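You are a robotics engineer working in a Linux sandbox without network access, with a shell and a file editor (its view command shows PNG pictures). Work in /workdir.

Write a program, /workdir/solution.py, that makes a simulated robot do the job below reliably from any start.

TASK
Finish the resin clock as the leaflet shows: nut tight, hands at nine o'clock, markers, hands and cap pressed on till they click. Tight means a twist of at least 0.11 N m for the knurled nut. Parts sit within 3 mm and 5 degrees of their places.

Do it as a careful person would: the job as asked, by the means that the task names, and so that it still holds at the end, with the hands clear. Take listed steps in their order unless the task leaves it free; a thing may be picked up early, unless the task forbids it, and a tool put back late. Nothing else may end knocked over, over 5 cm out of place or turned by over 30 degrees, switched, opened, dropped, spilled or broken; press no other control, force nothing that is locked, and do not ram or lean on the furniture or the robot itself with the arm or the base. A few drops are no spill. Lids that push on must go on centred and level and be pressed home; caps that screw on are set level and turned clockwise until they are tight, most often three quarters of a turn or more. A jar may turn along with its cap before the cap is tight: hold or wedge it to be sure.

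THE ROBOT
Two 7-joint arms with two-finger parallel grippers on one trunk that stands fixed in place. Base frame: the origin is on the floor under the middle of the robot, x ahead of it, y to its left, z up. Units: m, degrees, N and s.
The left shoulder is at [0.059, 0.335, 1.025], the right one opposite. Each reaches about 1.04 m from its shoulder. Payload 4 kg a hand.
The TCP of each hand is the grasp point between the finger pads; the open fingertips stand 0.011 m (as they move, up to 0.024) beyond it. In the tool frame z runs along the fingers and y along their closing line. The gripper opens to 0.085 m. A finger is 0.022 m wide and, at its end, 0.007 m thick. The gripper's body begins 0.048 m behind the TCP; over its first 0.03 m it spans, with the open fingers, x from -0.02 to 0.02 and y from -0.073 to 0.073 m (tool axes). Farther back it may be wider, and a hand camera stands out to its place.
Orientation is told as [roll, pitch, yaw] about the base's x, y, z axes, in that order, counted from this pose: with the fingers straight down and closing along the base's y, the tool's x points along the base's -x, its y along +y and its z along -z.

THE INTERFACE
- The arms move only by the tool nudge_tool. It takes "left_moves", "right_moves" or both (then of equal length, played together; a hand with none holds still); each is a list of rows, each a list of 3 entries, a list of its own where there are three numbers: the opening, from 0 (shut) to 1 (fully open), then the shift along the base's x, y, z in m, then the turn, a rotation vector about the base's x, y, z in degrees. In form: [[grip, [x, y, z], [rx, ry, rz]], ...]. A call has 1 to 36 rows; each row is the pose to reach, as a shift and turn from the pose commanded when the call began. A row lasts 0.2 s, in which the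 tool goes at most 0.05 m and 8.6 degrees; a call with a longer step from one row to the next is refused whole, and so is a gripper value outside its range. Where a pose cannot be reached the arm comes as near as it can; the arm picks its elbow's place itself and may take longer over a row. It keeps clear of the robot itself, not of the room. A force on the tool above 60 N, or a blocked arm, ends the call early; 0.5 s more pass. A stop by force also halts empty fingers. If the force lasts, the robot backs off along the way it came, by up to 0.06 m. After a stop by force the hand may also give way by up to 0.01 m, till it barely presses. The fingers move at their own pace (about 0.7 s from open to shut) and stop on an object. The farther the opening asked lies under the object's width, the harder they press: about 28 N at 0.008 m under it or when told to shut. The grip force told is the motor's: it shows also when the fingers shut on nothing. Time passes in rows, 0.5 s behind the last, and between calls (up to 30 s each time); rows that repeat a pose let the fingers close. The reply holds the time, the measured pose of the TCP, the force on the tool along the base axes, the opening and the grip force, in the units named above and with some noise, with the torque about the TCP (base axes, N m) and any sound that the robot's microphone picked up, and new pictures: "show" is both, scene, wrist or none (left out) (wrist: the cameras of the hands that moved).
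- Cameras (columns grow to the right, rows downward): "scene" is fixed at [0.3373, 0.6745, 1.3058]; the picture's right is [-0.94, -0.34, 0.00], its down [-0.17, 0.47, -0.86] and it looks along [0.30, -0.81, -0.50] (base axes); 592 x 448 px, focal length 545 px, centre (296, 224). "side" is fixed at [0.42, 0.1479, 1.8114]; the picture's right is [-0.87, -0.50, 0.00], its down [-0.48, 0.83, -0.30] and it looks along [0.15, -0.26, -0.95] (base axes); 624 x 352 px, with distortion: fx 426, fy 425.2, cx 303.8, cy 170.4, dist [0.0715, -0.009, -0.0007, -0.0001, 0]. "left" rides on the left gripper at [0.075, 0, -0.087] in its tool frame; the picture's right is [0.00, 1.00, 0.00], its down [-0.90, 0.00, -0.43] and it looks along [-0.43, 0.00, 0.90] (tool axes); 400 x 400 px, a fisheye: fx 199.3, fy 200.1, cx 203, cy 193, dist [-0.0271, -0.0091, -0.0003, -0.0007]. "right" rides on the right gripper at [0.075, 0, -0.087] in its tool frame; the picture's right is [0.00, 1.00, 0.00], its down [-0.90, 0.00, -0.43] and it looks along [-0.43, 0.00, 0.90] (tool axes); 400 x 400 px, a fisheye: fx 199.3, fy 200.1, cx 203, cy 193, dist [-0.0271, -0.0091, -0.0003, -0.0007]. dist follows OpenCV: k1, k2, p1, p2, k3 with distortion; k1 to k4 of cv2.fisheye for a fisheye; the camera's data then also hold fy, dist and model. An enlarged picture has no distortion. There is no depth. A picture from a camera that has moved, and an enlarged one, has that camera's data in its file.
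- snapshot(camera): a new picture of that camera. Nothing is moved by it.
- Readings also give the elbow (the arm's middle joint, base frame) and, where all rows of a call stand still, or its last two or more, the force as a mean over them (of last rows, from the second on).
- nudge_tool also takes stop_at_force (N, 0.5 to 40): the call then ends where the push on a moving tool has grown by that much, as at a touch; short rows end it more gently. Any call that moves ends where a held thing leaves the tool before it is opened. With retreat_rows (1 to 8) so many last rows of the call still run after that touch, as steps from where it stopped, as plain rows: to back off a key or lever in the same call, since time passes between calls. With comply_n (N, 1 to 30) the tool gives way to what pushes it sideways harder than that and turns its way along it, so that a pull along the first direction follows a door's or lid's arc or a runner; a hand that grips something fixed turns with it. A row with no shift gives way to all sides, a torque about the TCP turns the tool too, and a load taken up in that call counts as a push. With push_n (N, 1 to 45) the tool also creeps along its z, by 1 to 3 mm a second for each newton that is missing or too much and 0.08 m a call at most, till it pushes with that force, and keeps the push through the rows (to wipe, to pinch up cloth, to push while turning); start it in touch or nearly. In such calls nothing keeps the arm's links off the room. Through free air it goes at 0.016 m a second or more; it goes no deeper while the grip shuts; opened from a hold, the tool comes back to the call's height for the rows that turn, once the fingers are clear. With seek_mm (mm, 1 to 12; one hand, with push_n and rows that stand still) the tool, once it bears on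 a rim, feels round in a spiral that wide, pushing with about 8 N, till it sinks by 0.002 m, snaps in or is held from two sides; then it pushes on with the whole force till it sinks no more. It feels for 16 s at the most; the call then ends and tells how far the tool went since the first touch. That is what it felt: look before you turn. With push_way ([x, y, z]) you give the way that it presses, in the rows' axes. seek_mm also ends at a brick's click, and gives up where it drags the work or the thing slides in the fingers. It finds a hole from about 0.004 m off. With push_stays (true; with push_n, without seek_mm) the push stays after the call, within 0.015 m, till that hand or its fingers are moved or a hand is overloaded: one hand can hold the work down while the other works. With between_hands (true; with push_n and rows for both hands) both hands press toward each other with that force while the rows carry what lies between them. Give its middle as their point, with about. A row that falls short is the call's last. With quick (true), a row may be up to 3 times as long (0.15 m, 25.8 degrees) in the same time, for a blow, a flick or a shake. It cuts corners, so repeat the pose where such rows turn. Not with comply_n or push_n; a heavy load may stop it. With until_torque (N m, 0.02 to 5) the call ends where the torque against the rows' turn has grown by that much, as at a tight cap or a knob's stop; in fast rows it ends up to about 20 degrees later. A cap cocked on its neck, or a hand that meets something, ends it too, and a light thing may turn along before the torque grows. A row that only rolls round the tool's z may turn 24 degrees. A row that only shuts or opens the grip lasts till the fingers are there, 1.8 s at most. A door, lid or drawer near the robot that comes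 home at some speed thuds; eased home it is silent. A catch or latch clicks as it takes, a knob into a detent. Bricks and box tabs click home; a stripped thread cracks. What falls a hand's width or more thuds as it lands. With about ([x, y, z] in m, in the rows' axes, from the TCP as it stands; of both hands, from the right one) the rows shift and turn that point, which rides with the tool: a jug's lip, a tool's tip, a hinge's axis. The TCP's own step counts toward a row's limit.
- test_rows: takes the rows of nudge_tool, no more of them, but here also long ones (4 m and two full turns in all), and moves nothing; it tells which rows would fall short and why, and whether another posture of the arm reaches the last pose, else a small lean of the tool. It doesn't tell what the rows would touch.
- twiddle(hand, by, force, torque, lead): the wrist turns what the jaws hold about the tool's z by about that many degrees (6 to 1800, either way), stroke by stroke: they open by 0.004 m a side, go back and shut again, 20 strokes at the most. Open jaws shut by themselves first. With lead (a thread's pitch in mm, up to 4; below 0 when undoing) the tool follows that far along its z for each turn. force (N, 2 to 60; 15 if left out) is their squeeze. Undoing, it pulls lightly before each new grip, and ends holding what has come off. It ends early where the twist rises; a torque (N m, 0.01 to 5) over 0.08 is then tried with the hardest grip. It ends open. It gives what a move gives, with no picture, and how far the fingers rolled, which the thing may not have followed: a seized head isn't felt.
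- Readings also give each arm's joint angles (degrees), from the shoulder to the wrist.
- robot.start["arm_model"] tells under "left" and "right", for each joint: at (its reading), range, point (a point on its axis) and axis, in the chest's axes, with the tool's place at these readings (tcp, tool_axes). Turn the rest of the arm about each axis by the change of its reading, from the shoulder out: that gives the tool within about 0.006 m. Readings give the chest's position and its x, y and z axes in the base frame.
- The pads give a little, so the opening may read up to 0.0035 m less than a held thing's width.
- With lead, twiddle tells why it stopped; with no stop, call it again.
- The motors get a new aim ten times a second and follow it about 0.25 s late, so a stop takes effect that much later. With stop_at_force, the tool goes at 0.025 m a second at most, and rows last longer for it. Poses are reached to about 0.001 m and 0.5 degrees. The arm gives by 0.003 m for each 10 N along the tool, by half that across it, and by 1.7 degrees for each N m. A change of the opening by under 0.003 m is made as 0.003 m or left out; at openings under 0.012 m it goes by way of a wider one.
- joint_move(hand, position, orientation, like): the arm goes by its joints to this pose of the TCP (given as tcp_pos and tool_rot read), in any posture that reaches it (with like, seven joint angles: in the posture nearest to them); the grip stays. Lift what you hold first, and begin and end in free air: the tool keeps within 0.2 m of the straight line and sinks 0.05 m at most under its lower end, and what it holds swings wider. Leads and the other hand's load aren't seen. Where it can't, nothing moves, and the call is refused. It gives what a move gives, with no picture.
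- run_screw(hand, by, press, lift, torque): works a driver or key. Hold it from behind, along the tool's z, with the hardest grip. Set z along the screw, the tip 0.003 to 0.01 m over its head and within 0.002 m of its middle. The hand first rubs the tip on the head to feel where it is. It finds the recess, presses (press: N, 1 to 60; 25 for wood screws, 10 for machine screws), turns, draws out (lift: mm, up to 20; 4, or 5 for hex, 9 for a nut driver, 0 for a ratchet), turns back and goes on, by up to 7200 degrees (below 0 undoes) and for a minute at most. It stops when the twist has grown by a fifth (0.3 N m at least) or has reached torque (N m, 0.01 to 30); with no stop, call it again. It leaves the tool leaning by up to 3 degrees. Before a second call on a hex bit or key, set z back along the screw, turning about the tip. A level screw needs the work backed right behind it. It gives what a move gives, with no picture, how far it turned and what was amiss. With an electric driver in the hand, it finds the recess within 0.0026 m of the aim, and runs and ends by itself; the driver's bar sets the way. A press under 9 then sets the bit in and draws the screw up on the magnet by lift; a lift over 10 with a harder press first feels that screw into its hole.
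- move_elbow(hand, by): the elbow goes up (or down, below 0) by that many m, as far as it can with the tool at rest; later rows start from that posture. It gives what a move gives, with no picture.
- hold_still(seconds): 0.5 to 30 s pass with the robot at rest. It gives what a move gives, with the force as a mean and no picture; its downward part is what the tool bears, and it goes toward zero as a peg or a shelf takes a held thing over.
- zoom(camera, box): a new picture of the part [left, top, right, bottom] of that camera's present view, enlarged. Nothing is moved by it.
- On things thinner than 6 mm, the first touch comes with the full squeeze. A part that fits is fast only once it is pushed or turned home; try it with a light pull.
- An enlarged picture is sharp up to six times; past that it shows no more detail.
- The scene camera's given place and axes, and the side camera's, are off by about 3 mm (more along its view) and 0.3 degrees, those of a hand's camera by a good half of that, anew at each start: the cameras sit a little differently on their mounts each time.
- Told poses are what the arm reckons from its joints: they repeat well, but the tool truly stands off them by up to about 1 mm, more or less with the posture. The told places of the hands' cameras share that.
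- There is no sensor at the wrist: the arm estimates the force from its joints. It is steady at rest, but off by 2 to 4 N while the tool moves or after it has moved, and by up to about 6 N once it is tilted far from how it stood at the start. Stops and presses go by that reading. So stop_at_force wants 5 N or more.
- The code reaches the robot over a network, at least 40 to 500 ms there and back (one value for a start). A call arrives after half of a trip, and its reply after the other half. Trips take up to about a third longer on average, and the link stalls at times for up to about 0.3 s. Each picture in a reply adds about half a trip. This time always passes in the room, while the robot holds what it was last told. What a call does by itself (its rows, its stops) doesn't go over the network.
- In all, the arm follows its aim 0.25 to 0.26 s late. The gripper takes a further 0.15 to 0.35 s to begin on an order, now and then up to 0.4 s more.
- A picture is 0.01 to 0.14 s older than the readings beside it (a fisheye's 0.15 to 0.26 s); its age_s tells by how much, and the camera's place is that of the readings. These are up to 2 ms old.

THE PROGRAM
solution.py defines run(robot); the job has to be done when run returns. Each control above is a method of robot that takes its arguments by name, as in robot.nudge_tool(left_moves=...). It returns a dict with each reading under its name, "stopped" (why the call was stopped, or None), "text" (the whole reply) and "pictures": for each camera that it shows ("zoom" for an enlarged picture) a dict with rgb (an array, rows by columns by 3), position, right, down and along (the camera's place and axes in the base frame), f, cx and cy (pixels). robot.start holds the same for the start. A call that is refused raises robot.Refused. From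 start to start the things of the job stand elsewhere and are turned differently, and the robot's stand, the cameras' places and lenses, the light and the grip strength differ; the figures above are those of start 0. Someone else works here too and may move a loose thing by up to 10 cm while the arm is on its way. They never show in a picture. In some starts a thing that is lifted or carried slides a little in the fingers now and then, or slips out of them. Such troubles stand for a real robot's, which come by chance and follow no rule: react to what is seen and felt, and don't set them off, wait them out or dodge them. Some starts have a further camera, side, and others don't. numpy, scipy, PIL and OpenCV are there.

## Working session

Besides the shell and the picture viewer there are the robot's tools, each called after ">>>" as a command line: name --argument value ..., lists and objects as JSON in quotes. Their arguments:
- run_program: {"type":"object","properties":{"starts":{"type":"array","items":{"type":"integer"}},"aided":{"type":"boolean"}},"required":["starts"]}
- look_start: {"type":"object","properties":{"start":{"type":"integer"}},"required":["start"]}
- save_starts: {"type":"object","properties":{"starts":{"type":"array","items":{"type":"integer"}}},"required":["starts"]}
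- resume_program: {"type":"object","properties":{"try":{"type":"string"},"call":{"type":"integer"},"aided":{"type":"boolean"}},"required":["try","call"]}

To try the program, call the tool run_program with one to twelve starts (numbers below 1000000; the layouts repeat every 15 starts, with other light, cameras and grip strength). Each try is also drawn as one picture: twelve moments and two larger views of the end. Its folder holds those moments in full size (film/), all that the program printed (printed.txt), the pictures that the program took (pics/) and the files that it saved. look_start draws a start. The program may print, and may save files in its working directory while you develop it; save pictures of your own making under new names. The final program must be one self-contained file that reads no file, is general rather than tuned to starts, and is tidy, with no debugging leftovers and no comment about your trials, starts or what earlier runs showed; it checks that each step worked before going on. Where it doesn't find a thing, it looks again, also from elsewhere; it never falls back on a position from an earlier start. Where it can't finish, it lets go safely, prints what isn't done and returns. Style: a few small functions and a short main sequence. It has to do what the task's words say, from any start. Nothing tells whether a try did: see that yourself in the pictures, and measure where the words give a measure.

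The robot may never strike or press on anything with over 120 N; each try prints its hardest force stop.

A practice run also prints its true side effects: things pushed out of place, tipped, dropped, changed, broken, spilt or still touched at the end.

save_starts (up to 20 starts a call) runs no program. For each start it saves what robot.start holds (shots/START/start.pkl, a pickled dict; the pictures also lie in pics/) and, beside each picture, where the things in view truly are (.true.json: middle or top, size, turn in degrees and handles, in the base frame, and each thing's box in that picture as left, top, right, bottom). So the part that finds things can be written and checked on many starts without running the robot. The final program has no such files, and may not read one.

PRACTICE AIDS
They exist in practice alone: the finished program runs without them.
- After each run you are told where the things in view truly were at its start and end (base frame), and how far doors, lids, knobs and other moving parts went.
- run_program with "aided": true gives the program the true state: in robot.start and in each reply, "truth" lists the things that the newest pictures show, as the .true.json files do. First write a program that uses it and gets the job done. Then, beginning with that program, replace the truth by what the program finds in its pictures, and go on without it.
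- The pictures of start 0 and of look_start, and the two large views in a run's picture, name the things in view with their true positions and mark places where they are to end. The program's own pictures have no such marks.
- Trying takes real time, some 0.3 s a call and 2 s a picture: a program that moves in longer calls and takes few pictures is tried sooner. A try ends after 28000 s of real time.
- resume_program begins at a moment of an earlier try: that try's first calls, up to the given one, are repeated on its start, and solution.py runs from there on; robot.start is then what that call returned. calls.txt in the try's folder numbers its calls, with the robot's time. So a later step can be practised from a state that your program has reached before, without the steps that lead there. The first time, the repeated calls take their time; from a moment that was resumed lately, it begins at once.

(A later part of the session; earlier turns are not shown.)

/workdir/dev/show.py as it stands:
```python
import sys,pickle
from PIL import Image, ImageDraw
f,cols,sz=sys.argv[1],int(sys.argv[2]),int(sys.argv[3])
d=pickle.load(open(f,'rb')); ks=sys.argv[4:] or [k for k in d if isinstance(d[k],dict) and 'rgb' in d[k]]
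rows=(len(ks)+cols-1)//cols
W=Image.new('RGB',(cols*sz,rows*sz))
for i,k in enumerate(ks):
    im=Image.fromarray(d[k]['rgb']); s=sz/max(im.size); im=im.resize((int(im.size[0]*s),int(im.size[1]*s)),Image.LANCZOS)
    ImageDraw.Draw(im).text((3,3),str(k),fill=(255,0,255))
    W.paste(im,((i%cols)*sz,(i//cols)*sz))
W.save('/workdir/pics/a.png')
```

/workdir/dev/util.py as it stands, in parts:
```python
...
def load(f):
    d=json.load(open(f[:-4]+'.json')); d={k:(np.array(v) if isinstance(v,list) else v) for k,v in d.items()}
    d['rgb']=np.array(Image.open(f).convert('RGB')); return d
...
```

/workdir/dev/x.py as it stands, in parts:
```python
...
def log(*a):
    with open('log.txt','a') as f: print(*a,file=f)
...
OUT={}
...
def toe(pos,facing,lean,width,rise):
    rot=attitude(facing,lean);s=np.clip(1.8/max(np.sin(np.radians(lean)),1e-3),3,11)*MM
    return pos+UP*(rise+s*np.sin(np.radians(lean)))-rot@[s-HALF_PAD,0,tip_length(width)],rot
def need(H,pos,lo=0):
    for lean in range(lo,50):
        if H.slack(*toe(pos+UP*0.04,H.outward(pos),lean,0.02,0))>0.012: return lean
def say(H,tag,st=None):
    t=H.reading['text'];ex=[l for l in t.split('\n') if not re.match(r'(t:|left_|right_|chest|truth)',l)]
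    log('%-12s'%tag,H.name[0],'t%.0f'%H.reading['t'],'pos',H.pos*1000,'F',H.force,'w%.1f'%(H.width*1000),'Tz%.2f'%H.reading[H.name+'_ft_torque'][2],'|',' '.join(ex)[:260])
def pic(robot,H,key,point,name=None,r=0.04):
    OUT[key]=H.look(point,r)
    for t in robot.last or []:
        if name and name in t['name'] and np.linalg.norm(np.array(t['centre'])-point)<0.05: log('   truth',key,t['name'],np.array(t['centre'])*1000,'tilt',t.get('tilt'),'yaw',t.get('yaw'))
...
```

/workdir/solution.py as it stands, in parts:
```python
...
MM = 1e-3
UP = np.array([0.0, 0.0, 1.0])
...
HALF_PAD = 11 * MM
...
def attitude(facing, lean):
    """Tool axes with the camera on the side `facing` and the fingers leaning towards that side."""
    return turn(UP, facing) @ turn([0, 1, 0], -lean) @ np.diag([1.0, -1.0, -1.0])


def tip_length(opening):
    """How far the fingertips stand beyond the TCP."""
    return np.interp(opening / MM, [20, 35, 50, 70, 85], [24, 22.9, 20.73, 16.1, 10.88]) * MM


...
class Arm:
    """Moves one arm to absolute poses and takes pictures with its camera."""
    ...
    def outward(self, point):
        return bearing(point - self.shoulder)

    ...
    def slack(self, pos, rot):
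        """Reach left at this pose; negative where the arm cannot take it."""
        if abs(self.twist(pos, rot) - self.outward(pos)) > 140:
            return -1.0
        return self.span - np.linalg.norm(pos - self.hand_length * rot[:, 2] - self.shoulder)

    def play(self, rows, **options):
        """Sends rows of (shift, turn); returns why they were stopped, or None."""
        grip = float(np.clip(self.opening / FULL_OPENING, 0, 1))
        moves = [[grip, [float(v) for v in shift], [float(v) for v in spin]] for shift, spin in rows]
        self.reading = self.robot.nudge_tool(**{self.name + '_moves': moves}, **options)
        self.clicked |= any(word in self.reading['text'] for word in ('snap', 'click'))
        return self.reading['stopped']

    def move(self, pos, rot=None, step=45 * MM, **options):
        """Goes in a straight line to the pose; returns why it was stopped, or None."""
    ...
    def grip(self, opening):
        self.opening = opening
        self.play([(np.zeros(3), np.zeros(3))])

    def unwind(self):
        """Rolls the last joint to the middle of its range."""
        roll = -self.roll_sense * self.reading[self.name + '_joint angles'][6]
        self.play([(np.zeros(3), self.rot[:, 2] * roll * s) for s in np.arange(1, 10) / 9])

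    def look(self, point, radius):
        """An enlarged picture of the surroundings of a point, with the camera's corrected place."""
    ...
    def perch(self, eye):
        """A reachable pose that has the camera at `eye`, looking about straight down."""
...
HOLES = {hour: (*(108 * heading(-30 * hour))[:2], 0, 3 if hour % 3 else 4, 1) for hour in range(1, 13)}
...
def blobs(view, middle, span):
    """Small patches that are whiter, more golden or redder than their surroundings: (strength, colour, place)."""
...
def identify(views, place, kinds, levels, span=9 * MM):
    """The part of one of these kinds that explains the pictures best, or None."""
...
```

```bash
cd /workdir && d=$(ls -d runs/* | tail -1); cat $d/log.txt; python3 dev/show.py $d/out.pkl 5 280
```

```text
{'name': 'centre disc', 'centre': [0.785, 0.08, 0.762], 'size': [0.042, 0.04, 0.005], 'yaw': -90.0, 'tilt': 0, 'foot_top_z': [0.76, 0.765]} {'name': 'knurled nut', 'centre': [0.765, 0.212, 0.756], 'size': [0.021, 0.02, 0.008], 'yaw': 146.0, 'tilt': 0, 'foot_top_z': [0.752, 0.76]}
centre disc lean 19
   truth centre disc0 centre disc [785.  80. 762.] tilt 0 yaw -90.0
down         l t39 pos [783.6  80.9 780.8] F [-1.3 -0.4  1.3] w56.4 Tz-0.01 | left joints allow a turn about the tool's z of: [200.0, -190.0]
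grip         l t41 pos [783.1  81.  782. ] F [-1.6 -0.6  1. ] w40.0 Tz-0.08 | left joints allow a turn about the tool's z of: [200.0, -190.0]
   truth centre disc1 centre disc [785.  79. 837.] tilt 1 yaw -90.0
hover        l t45 pos [ 728. -128.  846.] F [0.5 0.2 2.1] w40.0 Tz-0.10 | left joints allow a turn about the tool's z of: [180.0, -170.0]
   truth centre disc2 centre disc [ 730. -129.  827.] tilt 0 yaw -106.0
set          l t48 pos [ 729.  -128.9  798.6] F [-0.4  1.4  6.6] w40.0 Tz-0.01 | left joints allow a turn about the tool's z of: [190.0, -160.0]
   height [ 0.6 -0.   2.8]
   truth centre disc3 centre disc [ 730. -130.  779.] tilt 0 yaw -106.0
   truth centre disc4 centre disc [ 730. -130.  776.] tilt 0 yaw -107.0
brass washer lean 19
   truth brass washer0 brass washer [785. 150. 761.] tilt 0 yaw -90.0
down         l t58 pos [783.  151.2 782.1] F [ 1.2 -0.1  2.1] w39.2 Tz0.01 | left joints allow a turn about the tool's z of: [200.0, -200.0]
grip         l t60 pos [783.1 151.2 782.4] F [1.3 0.  2.4] w23.9 Tz0.00 | left joints allow a turn about the tool's z of: [200.0, -200.0]
   truth brass washer1 brass washer [784. 150. 836.] tilt 2 yaw -88.0
hover        l t64 pos [ 727.4 -128.5  846.6] F [ 0.1 -0.9  1.8] w23.9 Tz-0.07 | left joints allow a turn about the tool's z of: [180.0, -170.0]
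   truth brass washer2 brass washer [ 729. -129.  825.] tilt 2 yaw -109.0
set          l t67 pos [ 728.7 -128.8  804.8] F [ 1.4 -0.5  2.1] w23.9 Tz0.00 | left joints allow a turn about the tool's z of: [190.0, -170.0] stopped in row 4 (left hand): the force on the tool changed by as much as was asked; the commanded pose now lies on the row's line, as far along as the tool got
   height [ 0.8 -0.2  8.4]
   truth brass washer3 brass washer [ 730. -130.  784.] tilt 2 yaw -109.0
   truth brass washer4 brass washer [ 730. -130.  780.] tilt 0 yaw -107.0
knurled nut lean 19
   truth knurled nut0 knurled nut [765. 212. 756.] tilt 0 yaw 146.0
down         l t77 pos [762.4 212.6 779.4] F [ 1.2 -0.9  1.1] w34.0 Tz0.07 | left joints allow a turn about the tool's z of: [210.0, -210.0]
grip         l t78 pos [762.4 212.5 779.5] F [ 1.2 -0.8  1.1] w20.9 Tz0.06 | left joints allow a turn about the tool's z of: [210.0, -210.0]
   truth knurled nut1 knurled nut [765. 212. 831.] tilt 0 yaw 145.0
hover        l t82 pos [ 728.2 -129.1  850.5] F [ 1.4 -0.1  1. ] w20.9 Tz-0.01 | left joints allow a turn about the tool's z of: [180.0, -170.0]
   truth knurled nut2 knurled nut [ 730. -130.  827.] tilt 0 yaw 121.0
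set          l t85 pos [ 727.8 -128.4  814.2] F [ 0.3 -1.2  1.2] w20.9 Tz0.04 | left joints allow a turn about the tool's z of: [190.0, -170.0] stopped in row 2 (left hand): the force on the tool changed by as much as was asked; the commanded pose now lies on the row's line, as far along as the tool got
   height [-0.   0.1 12.8]
   truth knurled nut3 knurled nut [ 730. -130.  791.] tilt 0 yaw 119.0
   truth knurled nut4 knurled nut [ 730. -130.  791.] tilt 0 yaw 119.0
nut lean 0
   truth n0 knurled nut [ 730. -130.  791.] tilt 0 yaw 119.0
nutdown      r t99 pos [ 730.  -129.8  814.4] F [ 0.2 -0.5  0.1] w32.3 Tz0.30 | right joints allow a turn about the tool's z of: [160.0, -190.0]
twiddle      r t161 pos [ 729.4 -130.4  811.9] F [0.4 0.1 1.1] w31.2 Tz0.25 | fingers rolled: 860.0 strokes: 6
1459, 0.4929, 1.4031]
right_tcp_pos: [0.7294, -0.1304, 0.8119]
right_tool_rot: [0.1, -0.7, 56.5]
right_contact_force: [0.4, 0.1, 1.1]
right_mean force: [0.46, 0.11, 0.97]
right_ft_torque: [0.09, 0.18, 0.25]
right_grip_width: 0.0312
right_finger_force: 0.1
right_joint angles: [19.2, 67.4, 11.6, 34.8, -11.5, 78.1, -135.9]
right_elbow: [0.4288, -0.2072, 1.1859]
chest position: [-0.0001, -0.0001, 1.0247]
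chest axes: [[1.0, 0.0, 0.0], [0.0, 1.0, 0.0], [0.0, 0.0, 1.0]]
fingers rolled: 860.0
strokes: 6
   truth n1 knurled nut [ 730. -130.  789.] tilt 0 yaw -16.0
twiddle      r t233 pos [ 729.7 -129.6  809.5] F [ 0.1 -0.4  1.4] w31.2 Tz0.06 | fingers rolled: 900.0 strokes: 6

   truth n2 knurled nut [ 730. -130.  786.] tilt 0 yaw 165.0
twiddle      r t281 pos [ 729.6 -129.9  808.8] F [-0.5 -0.3  0.3] w31.2 Tz0.05 | fingers rolled: 403.0 strokes: 5 stopped: the twist at the wrist rose to the torque asked for

   truth n3 knurled nut [ 730. -130.  785.] tilt 0 yaw 107.0
twiddle      r t293 pos [ 729.3 -129.8  808.7] F [ 1.  -0.7  1.2] w31.2 Tz0.17 | fingers rolled: 2.0 strokes: 2 stopped: the twist at the wrist rose to the torque asked for

   truth n4 knurled nut [ 730. -130.  785.] tilt 0 yaw 103.0
```

View /workdir/pics/a.png

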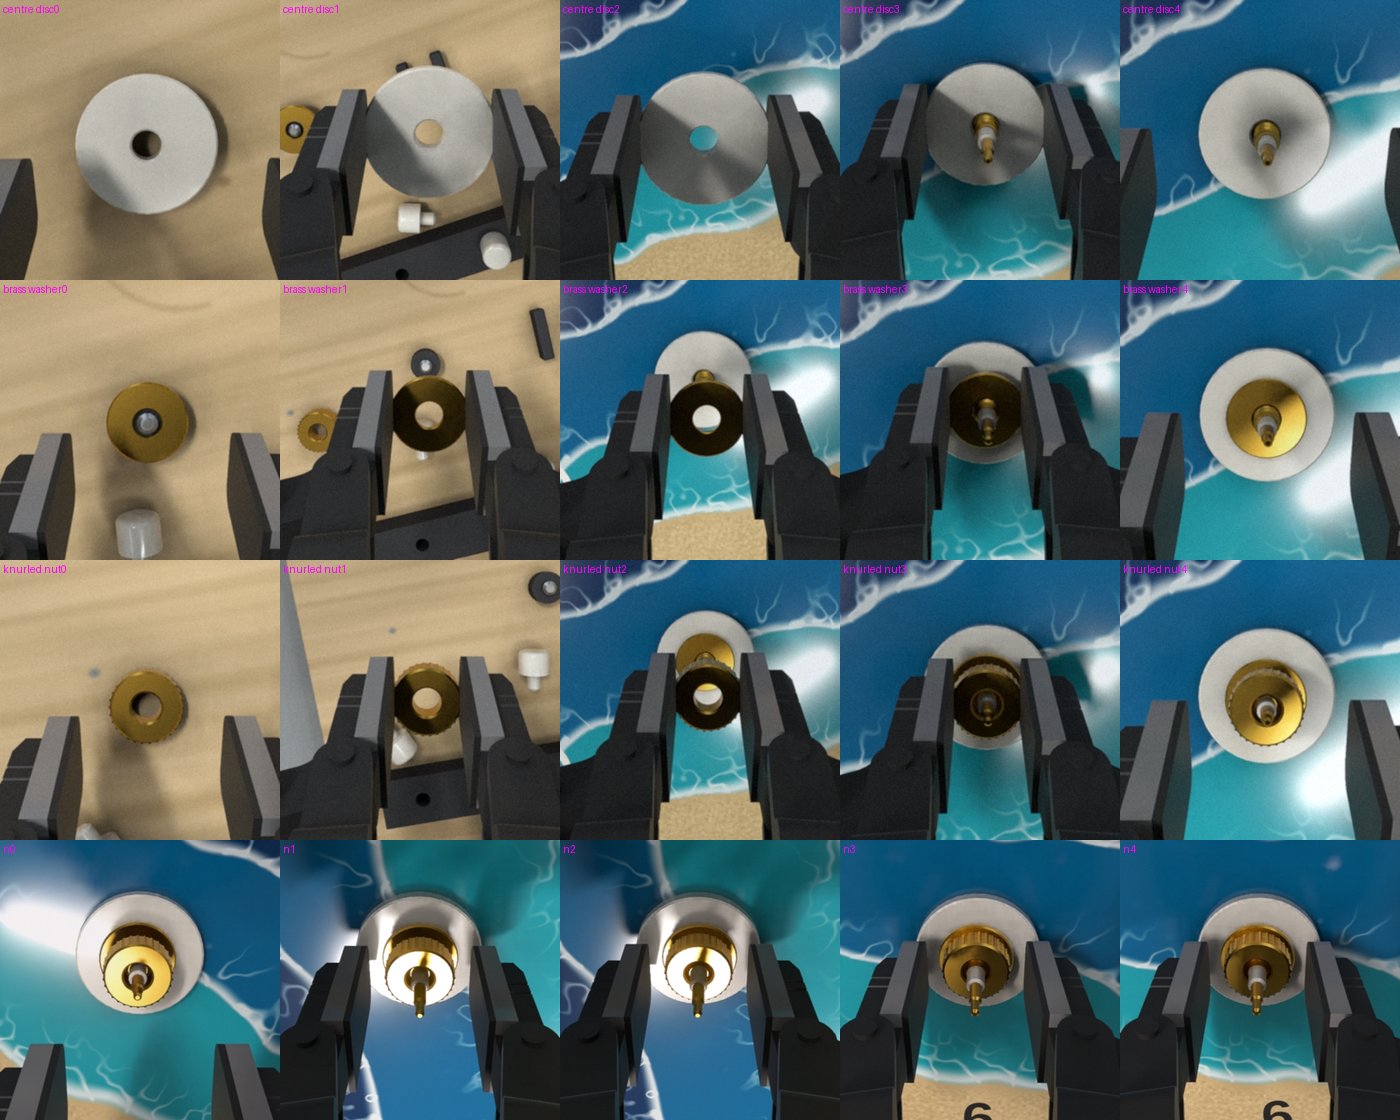

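```bash
cd /workdir && tail -5 runs/014_start1/calls.txt | cut -c1-200
cat > dev/e.py <<'E'
def run(robot):
    log(list(robot.start.keys()))
    S=pickle.load(open('/workdir/shots/1/start.pkl','rb')) if 0 else None
    robot=Spy2(robot)
    try: go(robot)
    finally: pickle.dump(OUT,open('out.pkl','wb'))
class Spy2(Spy):
    def __init__(s,r):
        s.r=r;s.last=None;s.start=dict(r.start)
        if not s.start.get('pictures'): s.start['pictures']={h:r.snapshot(camera=h)['pictures'][h] for h in('left','right')}
def go(robot):
    L,R=Arm(robot,'left'),Arm(robot,'right');yc=-0.13;C=np.array([0.73,yc,0.774]);H=R;H.opening=0.032
    for name,P,f0,f1,seat in(('hour hand',np.array([0.705,yc-0.221,0.76]),-90,90,16),('minute hand',np.array([0.77,yc-0.221,0.76]),-90,0,23.5)):
        lean=12;w=0.018
        p,r=toe(P,f0,lean,w,0.001);H.opening=w+0.012;log(name,H.slack(p,r))
        H.move(p+UP*0.07,r);H.move(p-r[:,2]*0.03);pic(robot,H,name+'0',P,name)
        H.move(p,stop_at_force=8);say(H,'down');H.grip(0);say(H,'grip')
        H.move(p+UP*0.075);pic(robot,H,name+'1',P+UP*0.075,name)
        p,r=toe(C,f1,lean,w,0.001)
        H.move(p+UP*0.045,r);say(H,'hover');pic(robot,H,name+'2',C+UP*0.05,name)
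        H.move(p+UP*(seat*MM-0.002),stop_at_force=6);say(H,'set');log('   height',(H.pos-p)*1000);pic(robot,H,name+'3',C+UP*0.02,name)
        for f in (8,12,16,20):
            H.play([(np.zeros(3),np.zeros(3))]*5,push_n=f,push_way=[0,0,-1]);say(H,'push%d'%f);log('   height',(H.pos-p)*1000)
            if H.clicked: break
        H.clicked=False
        H.grip(w+0.012);H.move(H.pos+UP*0.04);pic(robot,H,name+'4',C+UP*0.02,name)
    H.move(*H.perch(C+[0.11,-0.2,0.2]));v=H.look(C+[0.115,-0.2,-0.02],0.08);OUT['cap']=v
    b=max([b for b in blobs(v,C+[0.115,-0.2,-0.016],0.07) if b[1]=='brass'],key=lambda b:b[0]);log(b)
    V=[]
    for s in(-1,1):
        H.move(*H.perch(np.r_[b[2][:2],0.96]+[0,s*0.075,0]));V.append(H.look(b[2],0.036))
    F=identify(V,b[2],['cap'],{'board':0.752});P=max(F,key=lambda p:p.match).pos;log('cap',P*1000);P[2]=0.752
    lean=need(H,P,15);w=0.015;name='cap'
    p,r=toe(P,H.outward(P),lean,w,0.0012);H.opening=w+0.012
    H.move(p+UP*0.07,r);H.move(p-r[:,2]*0.03);pic(robot,H,name+'0',P,name,0.025)
    H.move(p,stop_at_force=8);say(H,'down');H.grip(0);say(H,'grip')
    H.move(p+UP*0.075);pic(robot,H,name+'1',P+UP*0.075,name,0.025)
    p,r=toe(C,H.outward(C),lean,w,0.0012)
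    H.move(p+UP*0.045,r);say(H,'hover');pic(robot,H,name+'2',C+UP*0.05,name,0.025)
    H.move(p+UP*0.028,stop_at_force=6);say(H,'set');log('   height',(H.pos-p)*1000);pic(robot,H,name+'3',C+UP*0.03,name,0.025)
    for f in (8,12,16,20):
        H.play([(np.zeros(3),np.zeros(3))]*5,push_n=f,push_way=[0,0,-1]);say(H,'push%d'%f);log('   height',(H.pos-p)*1000)
        if H.clicked: break
    H.grip(w+0.012);H.move(H.pos+UP*0.04);pic(robot,H,name+'4',C+UP*0.02,name)
    H.move(np.array([0.55,yc-0.1,0.84]),attitude(0,-10));OUT['end']=H.look(C+UP*0.02,0.04)
E
cat src/*.py dev/x.py dev/e.py > solution.py
```

```text
59 281.3 s twiddle
60 281.5 s zoom
61 293.2 s twiddle
62 293.4 s zoom
63 294.9 s nudge_tool
```

>>> resume_program --try "014_start1" --call 63 --aided true

```text
start 1: the program ran to its end; ended at 384 s after 63 calls; force stops 0; side effects: none; picture: runs/015_start1/film.png
truly, at the start (base frame, m): centre disc middle [0.785, 0.08, 0.762], turned -90.0 degrees; brass washer middle [0.785, 0.15, 0.761], turned -90.0 degrees; brass marker middle [0.641, -0.553, 0.75], turned 177.0 degrees; brass marker middle [0.589, -0.451, 0.762], turned 115.0 degrees; brass marker middle [0.562, -0.379, 0.762], turned -127.0 degrees; brass marker middle [0.563, -0.319, 0.762], turned 143.0 degrees; white marker middle [0.695, 0.075, 0.765], turned -90.0 degrees; white marker middle [0.716, 0.109, 0.759], turned 68.0 degrees; white marker middle [0.747, 0.159, 0.759], turned -8.0 degrees; white marker middle [0.723, 0.236, 0.759], turned -154.0 degrees; white marker middle [0.65, 0.051, 0.759], turned 63.0 degrees; white marker middle [0.583, 0.093, 0.759], turned 23.0 degrees; white marker middle [0.657, 0.193, 0.759], turned -137.0 degrees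; white marker middle [0.63, 0.225, 0.765], turned -90.0 degrees; knurled nut middle [0.765, 0.212, 0.756], turned 146.0 degrees; hour hand middle [0.705, -0.374, 0.763], turned 90.0 degrees
truly, at the end (base frame, m): centre disc middle [0.73, -0.13, 0.776], turned -107.0 degrees; brass washer middle [0.73, -0.13, 0.78], turned -107.0 degrees; brass marker middle [0.641, -0.553, 0.75], turned 177.0 degrees; brass marker middle [0.589, -0.451, 0.762], turned 115.0 degrees; brass marker middle [0.562, -0.379, 0.762], turned -127.0 degrees; brass marker middle [0.563, -0.319, 0.762], turned 143.0 degrees; white marker middle [0.695, 0.075, 0.765], turned -90.0 degrees; white marker middle [0.719, 0.108, 0.759], turned -16.0 degrees; white marker middle [0.747, 0.162, 0.759], turned 76.0 degrees; white marker middle [0.724, 0.233, 0.759], turned -70.0 degrees; white marker middle [0.653, 0.05, 0.759], turned -21.0 degrees; white marker middle [0.585, 0.091, 0.759], turned -61.0 degrees; white marker middle [0.659, 0.19, 0.759], turned -53.0 degrees; white marker middle [0.63, 0.225, 0.765], turned -90.0 degrees; knurled nut middle [0.73, -0.13, 0.785], turned 103.0 degrees; hour hand middle [0.73, -0.108, 0.793], turned -90.0 degrees
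```

```bash
cd /workdir && d=$(ls -d runs/* | tail -1); sed 's/[a-z]* joints allow[^]]*]//' $d/log.txt | cut -c1-220; python3 dev/show.py $d/out.pkl 5 280
```

```text
['stopped', 'text', 't', 'left_tcp_pos', 'left_tool_rot', 'left_contact_force', 'left_mean force', 'left_ft_torque', 'left_grip_width', 'left_finger_force', 'left_joint angles', 'left_elbow', 'right_tcp_pos', 'right_tool
hour hand 0.08252814065348468
   truth hour hand0 hour hand [ 705. -374.  763.] tilt 0 yaw 90.0
down         r t303 pos [ 705.  -348.1  786.8] F [0.8 0.9 0.2] w31.2 Tz0.26 | 
grip         r t304 pos [ 705.  -348.   786.9] F [0.8 1.  0.5] w18.1 Tz0.29 | 
   truth hour hand1 hour hand [ 705. -375.  839.] tilt 0 yaw 90.0
hover        r t314 pos [ 730.4 -132.6  845.4] F [-0.7  0.8  1.4] w18.1 Tz0.13 | 
   truth hour hand2 hour hand [ 730. -107.  822.] tilt 0 yaw -90.0
set          r t316 pos [ 729.9 -132.6  822.7] F [ 0.2 -0.7  0.1] w18.1 Tz0.11 |  stopped in row 1 (right hand): the force on the tool changed by as much as was asked; the commanded pose now lies on the row's line, as fa
   height [-0.1  0.1 21.9]
   truth hour hand3 hour hand [ 730. -107.  798.] tilt 4 yaw -90.0
push8        r t318 pos [ 730.2 -133.6  817.4] F [-2.9 -4.3  5.5] w18.1 Tz0.16 | 
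   height [ 0.2 -0.9 16.6]
push12       r t319 pos [ 730.2 -133.6  817.3] F [-5.8 -5.4 11.6] w18.1 Tz0.17 | 
   height [ 0.2 -0.9 16.5]
push16       r t321 pos [ 730.2 -133.6  817.2] F [-7.4 -5.8 15.5] w18.1 Tz0.17 | 
   height [ 0.2 -0.9 16.4]
push20       r t323 pos [ 730.  -133.2  816.3] F [-7.4 -5.6 19. ] w18.1 Tz0.22 | 
   height [ 0.  -0.5 15.5]
   truth hour hand4 hour hand [ 730. -108.  794.] tilt 0 yaw -90.0
minute hand 0.018002397972340267
down         r t338 pos [ 769.8 -348.6  786.3] F [0.  0.1 1.1] w29.5 Tz0.30 | 
grip         r t340 pos [ 769.8 -348.6  786.5] F [0.  0.1 1.3] w18.1 Tz0.29 | 
hover        r t345 pos [ 727.7 -130.2  846.3] F [0.1 1.  0.3] w18.1 Tz0.26 | 
set          r t347 pos [ 726.6 -129.9  824.7] F [0.9 0.5 1.5] w18.1 Tz0.32 |  stopped in row 2 (right hand): the force on the tool changed by as much as was asked; the commanded pose now lies on the row's line, as far a
   height [-0.7  0.1 23.9]
push8        r t349 pos [ 726.6 -129.8  824.5] F [-2.4 -0.7  8.6] w18.1 Tz0.32 | 
   height [-0.7  0.2 23.7]
push12       r t351 pos [ 726.5 -129.7  824.4] F [-4.3 -1.3 12.2] w18.1 Tz0.29 | 
   height [-0.8  0.3 23.6]
push16       r t353 pos [ 726.5 -129.7  824.4] F [-6.  -1.9 16. ] w18.1 Tz0.31 | 
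   height [-0.8  0.3 23.6]
push20       r t354 pos [ 727.1 -129.6  822.8] F [-6.8 -2.1 19.1] w18.1 Tz0.33 | 
   height [-0.2  0.4 22. ]
(np.float32(0.47174487), 'brass', array([ 0.9, -0.3,  0.8]))
cap [ 849.7 -309.5  751.2]
down         r t370 pos [ 847.2 -309.3  778.6] F [-0.6  0.9  1. ] w26.7 Tz0.30 | 
grip         r t371 pos [ 847.2 -309.2  778.6] F [-0.6  0.7  0.9] w13.6 Tz0.31 | 
hover        r t374 pos [ 727.8 -131.2  845.5] F [-0.2  0.5 -0.2] w13.6 Tz0.06 | 
set          r t376 pos [ 728.3 -130.4  830.8] F [ 2.6  1.3 -0.2] w13.6 Tz0.36 |  heard: snap, snap stopped in row 3 (right hand): the force on the tool changed by as much as was asked; the commanded pose now lies on the
   height [ 0.5  0.3 29.6]
push8        r t378 pos [ 728.3 -130.4  830.7] F [-2.1 -0.3  8.4] w13.6 Tz0.36 |  heard: snap
   height [ 0.5  0.3 29.5]
```

View /workdir/pics/a.png

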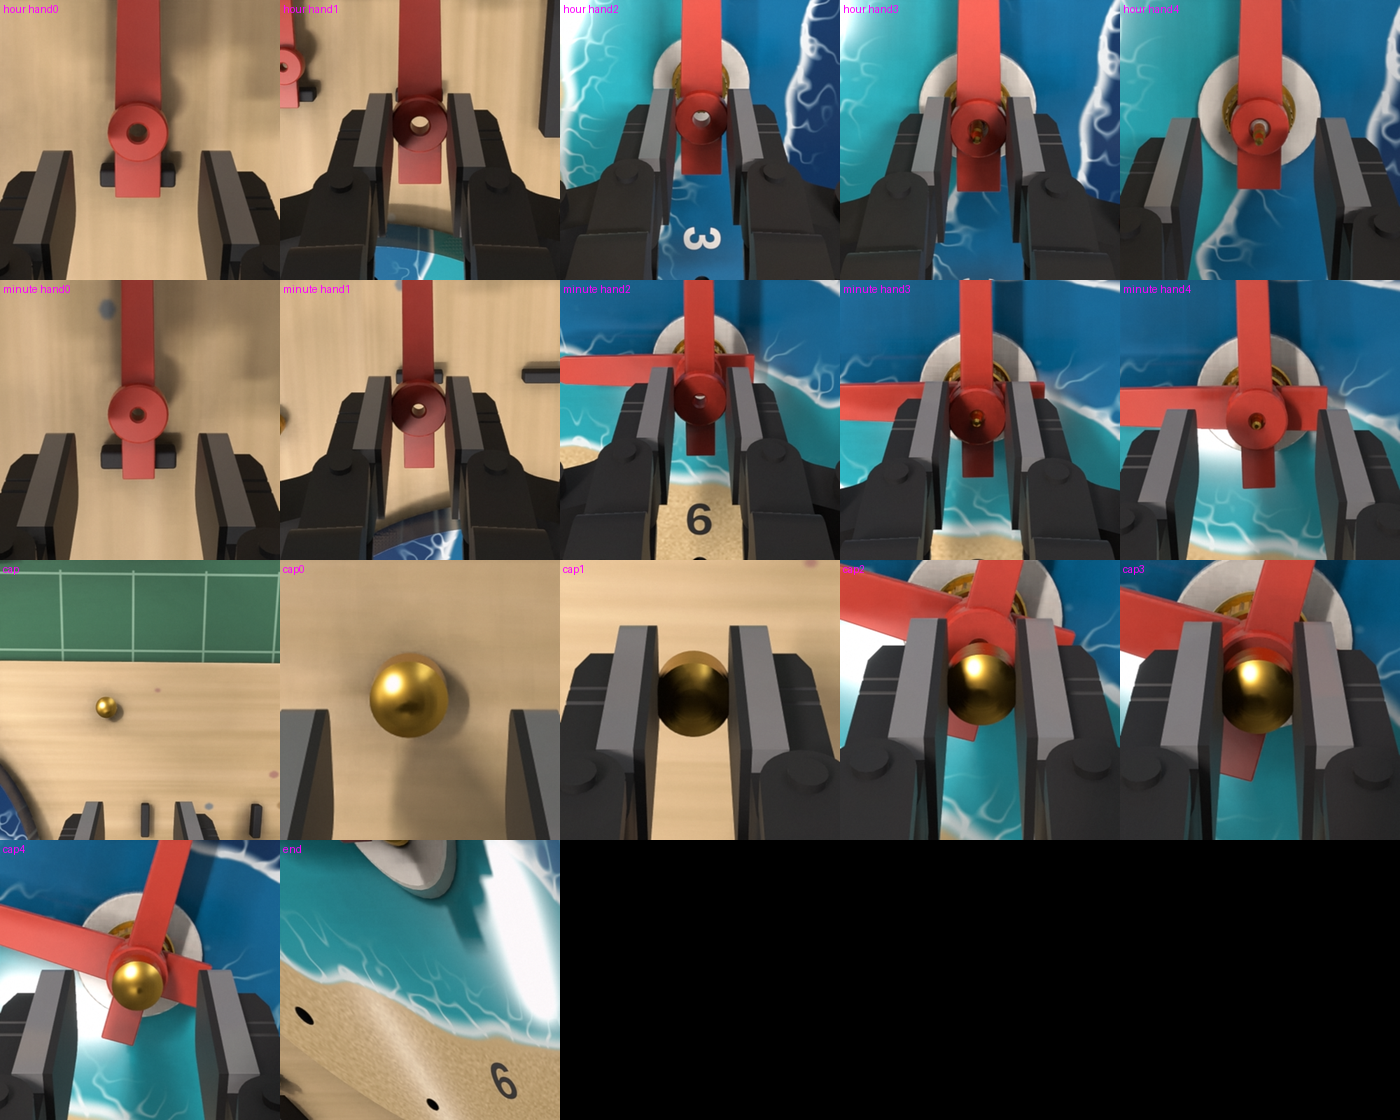

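```bash
cd /workdir && cat >> dev/x.py <<'E'
class Spy2(Spy):
    def __init__(s,r):
        s.r=r;s.last=None;s.start=dict(r.start)
        if not s.start.get('pictures'): s.start['pictures']={h:r.snapshot(camera=h)['pictures'][h] for h in('left','right')}
def run(robot):
    robot=Spy2(robot)
    try: go(robot)
    finally: pickle.dump(OUT,open('out.pkl','wb'))
def toe0(pos,facing,lean):
    rot=attitude(facing,lean);return pos-rot@[-HALF_PAD,0,tip_length(0)],rot
E
sed -i "s/' '.join(ex)\[:260\]/re.sub(r'[a-z]* joints allow[^]]*]|the force on the tool changed.*got','',' '.join(ex))[:200]/" dev/x.py
cat > dev/e.py <<'E'
def go(robot):
    L,R=Arm(robot,'left'),Arm(robot,'right');yc=-0.13;C=np.array([0.73,yc,0.774]);H=R;H.opening=0.032
    p,r=toe(C,H.outward(C),0,0.02,0.0085);H.move(p+UP*0.05,r);H.move(p,stop_at_force=8)
    for q in (0.15,0.2,0.2,0.25,0.3,0.4,0.5,0.7):
        H.reading=robot.twiddle(hand=H.name,by=90,force=15,torque=q,lead=1.25);say(H,'tw%.2f'%q);pic(robot,H,'n',C+UP*0.01,'nut')
    H.move(H.pos+UP*0.06)
    for name,P,f0,f1,seat in(('hour hand',np.array([0.705,yc-0.221,0.76]),-90,90,16),('minute hand',np.array([0.77,yc-0.221,0.76]),-90,0,23.5)):
        lean=12;w=0.018
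        p,r=toe(P,f0,lean,w,0.001);H.opening=w+0.012
        H.move(p+UP*0.07,r);H.move(p-r[:,2]*0.03)
        H.move(p,stop_at_force=8);H.grip(0)
        H.move(p+UP*0.075)
        p,r=toe(C,f1,lean,w,0.001)
        H.move(p+UP*0.045,r)
        H.move(p+UP*(seat*MM-0.002),step=0.001,stop_at_force=5);say(H,'set');log('   height',(H.pos-p)*1000);pic(robot,H,name+'3',C+UP*0.02,name)
        H.grip(w+0.012);H.move(H.pos+UP*0.025);pic(robot,H,name+'4',C+UP*0.02,name)
        H.grip(0.008);p,r=toe0(C,H.outward(C),12);H.move(p+UP*0.042,r);pic(robot,H,name+'5',C+UP*0.02,name)
        H.move(p+UP*(seat+5)*MM,step=0.001,stop_at_force=5);say(H,'touch');log('   height',(H.pos-p)*1000)
        for f in (8,12,16,20,24,28,32):
            H.play([(np.zeros(3),np.zeros(3))]*5,push_n=f,push_way=[0,0,-1]);say(H,'push%d'%f);log('   height',(H.pos-p)*1000)
        H.move(H.pos+UP*0.04);pic(robot,H,name+'6',C+UP*0.02,name)
E
cat src/*.py dev/x.py dev/e.py > solution.py
```

```text
(no output)
```

>>> resume_program --try "014_start1" --call 63 --aided true

```text
start 1: the program ran to its end; ended at 525 s after 70 calls; force stops 0; side effects: none; picture: runs/016_start1/film.png
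truly, at the start (base frame, m): centre disc middle [0.785, 0.08, 0.762], turned -90.0 degrees; brass washer middle [0.785, 0.15, 0.761], turned -90.0 degrees; brass marker middle [0.641, -0.553, 0.75], turned 177.0 degrees; brass marker middle [0.589, -0.451, 0.762], turned 115.0 degrees; brass marker middle [0.562, -0.379, 0.762], turned -127.0 degrees; brass marker middle [0.563, -0.319, 0.762], turned 143.0 degrees; white marker middle [0.695, 0.075, 0.765], turned -90.0 degrees; white marker middle [0.716, 0.109, 0.759], turned 68.0 degrees; white marker middle [0.747, 0.159, 0.759], turned -8.0 degrees; white marker middle [0.723, 0.236, 0.759], turned -154.0 degrees; white marker middle [0.65, 0.051, 0.759], turned 63.0 degrees; white marker middle [0.583, 0.093, 0.759], turned 23.0 degrees; white marker middle [0.657, 0.193, 0.759], turned -137.0 degrees; white marker middle [0.63, 0.225, 0.765], turned -90.0 degrees; knurled nut middle [0.765, 0.212, 0.756], turned 146.0 degrees; hour hand middle [0.705, -0.374, 0.763], turned 90.0 degrees
truly, at the end (base frame, m): centre disc middle [0.73, -0.13, 0.776], turned -107.0 degrees; brass washer middle [0.73, -0.13, 0.78], turned -109.0 degrees; brass marker middle [0.641, -0.553, 0.75], turned 177.0 degrees; brass marker middle [0.589, -0.451, 0.762], turned 115.0 degrees; brass marker middle [0.562, -0.379, 0.762], turned -127.0 degrees; brass marker middle [0.563, -0.319, 0.762], turned 143.0 degrees; white marker middle [0.695, 0.075, 0.765], turned -90.0 degrees; white marker middle [0.719, 0.108, 0.759], turned -16.0 degrees; white marker middle [0.747, 0.162, 0.759], turned 76.0 degrees; white marker middle [0.724, 0.233, 0.759], turned -70.0 degrees; white marker middle [0.653, 0.05, 0.759], turned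 -21.0 degrees; white marker middle [0.585, 0.091, 0.759], turned -61.0 degrees; white marker middle [0.659, 0.191, 0.759], turned -53.0 degrees; white marker middle [0.63, 0.225, 0.765], turned -90.0 degrees; knurled nut middle [0.73, -0.13, 0.785], turned 97.0 degrees; hour hand middle [0.731, -0.108, 0.793], turned -91.0 degrees
```

```bash
cd /workdir && d=$(ls -d runs/* | tail -1); cut -c1-200 $d/log.txt
```

```text
tw0.15       r t314 pos [ 730.1 -129.8  805.9] F [ 0.2  1.  -0.2] w32.3 Tz0.10 | fingers rolled: 22.0 strokes: 2 stopped: the twist at the wrist rose to the torque asked for
   truth n knurled nut [ 730. -130.  785.] tilt 0 yaw 102.0
tw0.20       r t325 pos [ 729.8 -129.7  805.9] F [ 0.2 -0.1  1.3] w31.2 Tz0.14 | fingers rolled: 1.0 strokes: 2 stopped: the twist at the wrist rose to the torque asked for
   truth n knurled nut [ 730. -130.  785.] tilt 0 yaw 101.0
tw0.20       r t337 pos [ 729.4 -129.5  806.3] F [ 0.  -0.2  1.3] w31.2 Tz0.12 | fingers rolled: 0.0 strokes: 2 stopped: the twist at the wrist rose to the torque asked for
   truth n knurled nut [ 730. -130.  785.] tilt 0 yaw 101.0
tw0.25       r t351 pos [ 729.7 -129.2  806.2] F [ 0.6 -0.5 -0.1] w30.4 Tz0.24 | fingers rolled: 36.0 strokes: 2 stopped: the twist at the wrist rose to the torque asked for
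   truth n knurled nut [ 730. -130.  785.] tilt 0 yaw 100.0
tw0.30       r t376 pos [ 730.2 -129.6  805.9] F [-0.4  0.2  0.5] w31.2 Tz0.12 | fingers rolled: 90.0 strokes: 4
   truth n knurled nut [ 730. -130.  785.] tilt 0 yaw 98.0
tw0.40       r t398 pos [ 730.2 -129.6  806. ] F [-0.2  0.  -0.8] w31.2 Tz0.05 | fingers rolled: 90.0 strokes: 2
   truth n knurled nut [ 730. -130.  785.] tilt 0 yaw 98.0
tw0.50       r t412 pos [ 730.1 -129.5  805.8] F [ 0.3 -0.8  1.8] w30.4 Tz0.26 | fingers rolled: 90.0 strokes: 2
   truth n knurled nut [ 730. -130.  785.] tilt 0 yaw 97.0
tw0.70       r t433 pos [ 729.7 -129.8  807. ] F [ 1.3 -1.2 -0.1] w31.2 Tz0.23 | fingers rolled: 90.0 strokes: 2
   truth n knurled nut [ 730. -130.  785.] tilt 0 yaw 97.0
set          r t456 pos [ 729.8 -132.7  829.6] F [-0.2  0.7  2.3] w18.1 Tz0.14 |  stopped in row 20 (right hand): 
   height [-0.2 -0.  28.8]
   truth hour hand3 hour hand [ 730. -107.  806.] tilt 1 yaw -90.0
   truth hour hand4 hour hand [ 730. -108.  795.] tilt 15 yaw -90.0
   truth hour hand5 hour hand [ 730. -108.  795.] tilt 15 yaw -90.0
touch        r t470 pos [ 736.3 -128.3  823.5] F [-0.6  0.   3.9] w7.6 Tz0.24 | 
   height [ 0.8  0.  23.7]
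push8        r t472 pos [ 736.4 -128.4  823.4] F [-2.7 -0.7  7.8] w7.6 Tz0.24 | 
   height [ 0.9 -0.1 23.6]
push12       r t473 pos [ 736.4 -128.4  823.2] F [-4.1 -2.  12.5] w7.6 Tz0.24 | 
   height [ 0.9 -0.1 23.4]
push16       r t475 pos [ 736.4 -128.4  823.1] F [-5.8 -2.6 16.3] w7.6 Tz0.25 | 
   height [ 0.9 -0.1 23.3]
push20       r t477 pos [ 736.5 -128.3  823. ] F [-7.5 -3.2 19.8] w7.6 Tz0.23 | 
   height [ 1.   0.  23.2]
push24       r t478 pos [ 736.7 -128.5  821.9] F [-9.4 -3.4 23.6] w7.6 Tz0.31 |  heard: snap
   height [ 1.2 -0.2 22.1]
push28       r t480 pos [ 736.8 -128.5  821.9] F [-10.3  -3.4  28. ] w7.6 Tz0.31 | 
   height [ 1.3 -0.2 22.1]
push32       r t482 pos [ 737.  -128.5  821.8] F [-12.1  -3.9  32. ] w7.6 Tz0.32 | 
   height [ 1.5 -0.2 22. ]
   truth hour hand6 hour hand [ 730. -108.  793.] tilt 0 yaw -91.0
set          r t502 pos [ 727.1 -130.2  835.2] F [0.2 0.8 0.8] w18.1 Tz0.19 |  stopped in row 15 (right hand): 
   height [-0.2 -0.2 34.4]
touch        r t512 pos [ 735.6 -128.1  830.9] F [-0.3  0.3  5.2] w7.6 Tz0.15 | 
   height [ 0.1  0.2 31.1]
push8        r t514 pos [ 735.7 -128.1  830.8] F [-1.4 -0.1  7.7] w7.6 Tz0.15 | 
   height [ 0.2  0.2 31. ]
push12       r t515 pos [ 735.7 -128.2  830.6] F [-3.5 -0.9 12.5] w7.6 Tz0.16 | 
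   height [ 0.2  0.1 30.8]
push16       r t517 pos [ 735.8 -128.2  830.5] F [-5.3 -1.3 16.2] w7.6 Tz0.16 | 
   height [ 0.3  0.1 30.7]
push20       r t519 pos [ 736.1 -128.7  829.4] F [-5.9 -2.3 19.6] w8.4 Tz0.16 |  heard: snap
   height [ 0.6 -0.4 29.6]
push24       r t520 pos [ 736.1 -128.8  829.3] F [-7.6 -3.  23.8] w8.4 Tz0.16 | 
   height [ 0.6 -0.5 29.5]
push28       r t522 pos [ 736.3 -128.7  829.3] F [-9.7 -3.4 28. ] w8.4 Tz0.15 | 
   height [ 0.8 -0.4 29.5]
push32       r t524 pos [ 736.4 -128.7  829.3] F [-11.4  -4.1  32.1] w8.4 Tz0.15 | 
   height [ 0.9 -0.4 29.5]
```

```bash
cd /workdir
cat > dev/e.py <<'E'
def go(robot):
    L,R=Arm(robot,'left'),Arm(robot,'right');T=robot.start['truth']
    yc=[t for t in T if t['name']=='centre disc'][0]['centre'][1]-0.21;C=np.array([0.73,yc,0.774])
    for H in(L,R): H.move(np.array([0.45,H.side*0.42,1.05]));H.unwind()
    for H,name,w,h,hours in((R,'brass marker',0.02,12,[12,3,6,9]),(L,'white marker',0.014,11,[1,2,10,7])):
        U=[t for t in T if t['name']==name and t['tilt']<20]
        for t,hour,off in zip(U,hours,OFFS[yc>-0.15]):
            P=np.array(t['centre'])+UP*(4-h/2)*MM;Q=C+np.array(HOLES[hour][:3])*MM
            lean=max(need(H,P,15),need(H,Q,15));log('==',name,hour,'lean',lean,'off',off)
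            p,r=toe(P,H.outward(P),lean,w,0.0012);H.opening=w+0.012
            H.move(H.pos*[1,1,0]+UP*0.87);H.move(p+UP*0.07,r);H.move(p-r[:,2]*0.03)
            H.move(p,stop_at_force=8);H.grip(0);say(H,'grip')
            H.move(p+UP*0.075)
            p,r=toe(Q,H.outward(Q),lean,w,0.0012);p=p+np.r_[off,0]*MM
            H.move(p+UP*0.06,r);H.move(p+UP*0.013);pic(robot,H,name[0]+'%d_0'%hour,Q+UP*0.02,name,0.025)
            H.move(p-UP*0.002,step=0.003,stop_at_force=7);say(H,'set');log('   height',(H.pos-p)*1000);pic(robot,H,name[0]+'%d_1'%hour,Q+UP*0.01,name,0.025)
            if (H.pos-p)[2]>0.006:
                H.play([(np.zeros(3),np.zeros(3))]*3,push_n=10,seek_mm=5,push_way=[0,0,-1]);say(H,'seek');log('   height',(H.pos-p)*1000);pic(robot,H,'x',Q+UP*0.01,name,0.025)
            H.grip(w+0.012);H.move(H.pos+UP*0.025);pic(robot,H,name[0]+'%d_2'%hour,Q+UP*0.01,name,0.025)
            H.grip(0.0);p,r=toe0(Q,H.outward(Q),lean);H.move(p+UP*0.022,r)
            H.move(p+UP*(h-2)*MM,step=0.003,stop_at_force=6);say(H,'touch');log('   height',(H.pos-p)*1000)
            for f in (10,15,20,28):
                H.play([(np.zeros(3),np.zeros(3))]*5,push_n=f,push_way=[0,0,-1]);log('   push',f,(H.pos-p)*1000,H.force,'snap' in H.reading['text'])
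            H.move(H.pos+UP*0.04);pic(robot,H,name[0]+'%d_3'%hour,Q+UP*0.01,name,0.025)
        H.move(H.pos+UP*0.05);H.move(np.array([0.45,H.side*0.42,1.05]),attitude(0,0))
OFFS=[[(0,0),(1,1),(-2,0),(0,3)],[(0,1.2),(2,0),(-1,-1),(-2.5,2)]]
E
cat src/*.py dev/x.py dev/e.py > solution.py
```

```text
(no output)
```

>>> run_program --starts '[6,14]' --aided true

```text
start 6: the program ran to its end; ended at 323 s after 162 calls; force stops 0; side effects: none; picture: runs/017_start6/film.png
truly, at the start (base frame, m): centre disc middle [0.785, 0.03, 0.762], turned -90.0 degrees; brass washer middle [0.785, 0.1, 0.761], turned -90.0 degrees; brass marker middle [0.56, -0.548, 0.762], turned -132.0 degrees; brass marker middle [0.573, -0.503, 0.762], turned 175.0 degrees; brass marker middle [0.557, -0.431, 0.762], turned -110.0 degrees; brass marker middle [0.568, -0.309, 0.762], turned 61.0 degrees; white marker middle [0.695, 0.025, 0.765], turned -90.0 degrees; white marker middle [0.673, 0.063, 0.759], turned 98.0 degrees; white marker middle [0.665, 0.122, 0.759], turned -61.0 degrees; white marker middle [0.695, 0.175, 0.765], turned -90.0 degrees; white marker middle [0.535, -0.044, 0.749], turned -102.0 degrees; white marker middle [0.656, 0.04, 0.759], turned -69.0 degrees; white marker middle [0.604, 0.113, 0.759], turned -94.0 degrees; white marker middle [0.58, 0.203, 0.759], turned 100.0 degrees; knurled nut middle [0.757, 0.196, 0.756], turned -159.0 degrees; hour hand middle [0.705, -0.424, 0.763], turned 90.0 degrees
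truly, at the end (base frame, m): centre disc middle [0.785, 0.03, 0.762], turned -90.0 degrees; brass washer middle [0.785, 0.1, 0.761], turned -90.0 degrees; brass marker middle [0.837, -0.192, 0.776], turned -108.0 degrees; brass marker middle [0.725, -0.294, 0.781], turned -168.0 degrees; brass marker middle [0.622, -0.181, 0.781], turned -85.0 degrees; brass marker middle [0.735, -0.079, 0.781], turned 81.0 degrees; white marker middle [0.821, -0.245, 0.78], turned -107.0 degrees; white marker middle [0.673, 0.062, 0.759], turned 98.0 degrees; white marker middle [0.665, 0.122, 0.759], turned -61.0 degrees; white marker middle [0.779, -0.283, 0.78], turned -129.0 degrees; white marker middle [0.535, -0.044, 0.749], turned -102.0 degrees; white marker middle [0.656, 0.04, 0.759], turned -69.0 degrees; white marker middle [0.605, 0.113, 0.759], turned -94.0 degrees; white marker middle [0.58, 0.203, 0.759], turned 100.0 degrees; knurled nut middle [0.757, 0.196, 0.756], turned -159.0 degrees; hour hand middle [0.705, -0.424, 0.763], turned 90.0 degrees

start 14: the program ran to its end; ended at 374 s after 206 calls; force stops 0; side effects: none; picture: runs/017_start14/film.png
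truly, at the start (base frame, m): centre disc middle [0.785, 0.23, 0.762], turned -90.0 degrees; brass washer middle [0.785, 0.3, 0.761], turned -90.0 degrees; brass marker middle [0.581, -0.376, 0.762], turned 81.0 degrees; brass marker middle [0.556, -0.305, 0.762], turned -159.0 degrees; brass marker middle [0.606, -0.252, 0.762], turned 6.0 degrees; brass marker middle [0.575, -0.197, 0.762], turned -169.0 degrees; white marker middle [0.695, 0.225, 0.765], turned -90.0 degrees; white marker middle [0.695, 0.275, 0.765], turned -90.0 degrees; white marker middle [0.695, 0.325, 0.765], turned -90.0 degrees; white marker middle [0.671, 0.392, 0.759], turned -117.0 degrees; white marker middle [0.536, 0.164, 0.747], turned -173.0 degrees; white marker middle [0.579, 0.304, 0.759], turned -57.0 degrees; white marker middle [0.63, 0.325, 0.765], turned -90.0 degrees; white marker middle [0.616, 0.446, 0.749], turned 49.0 degrees; knurled nut middle [0.734, 0.344, 0.756], turned -39.0 degrees; hour hand middle [0.705, -0.224, 0.763], turned 90.0 degrees
truly, at the end (base frame, m): centre disc middle [0.785, 0.23, 0.762], turned -90.0 degrees; brass washer middle [0.785, 0.3, 0.761], turned -90.0 degrees; brass marker middle [0.639, -0.286, 0.774], turned 84.0 degrees; brass marker middle [0.756, -0.08, 0.784], turned -4.0 degrees; brass marker middle [0.56, -0.163, 0.762], turned 176.0 degrees; brass marker middle [0.56, -0.202, 0.762], turned 91.0 degrees; white marker middle [0.82, -0.04, 0.78], turned -107.0 degrees; white marker middle [0.78, -0.079, 0.781], turned -113.0 degrees; white marker middle [0.784, 0.108, 0.78], turned -106.0 degrees; white marker middle [0.672, 0.392, 0.759], turned -117.0 degrees; white marker middle [0.536, 0.164, 0.747], turned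 -173.0 degrees; white marker middle [0.579, 0.304, 0.759], turned -57.0 degrees; white marker middle [0.757, -0.037, 0.781], turned -143.0 degrees; white marker middle [0.616, 0.446, 0.749], turned 49.0 degrees; knurled nut middle [0.734, 0.344, 0.756], turned -39.0 degrees; hour hand middle [0.705, -0.224, 0.763], turned 90.0 degrees
```

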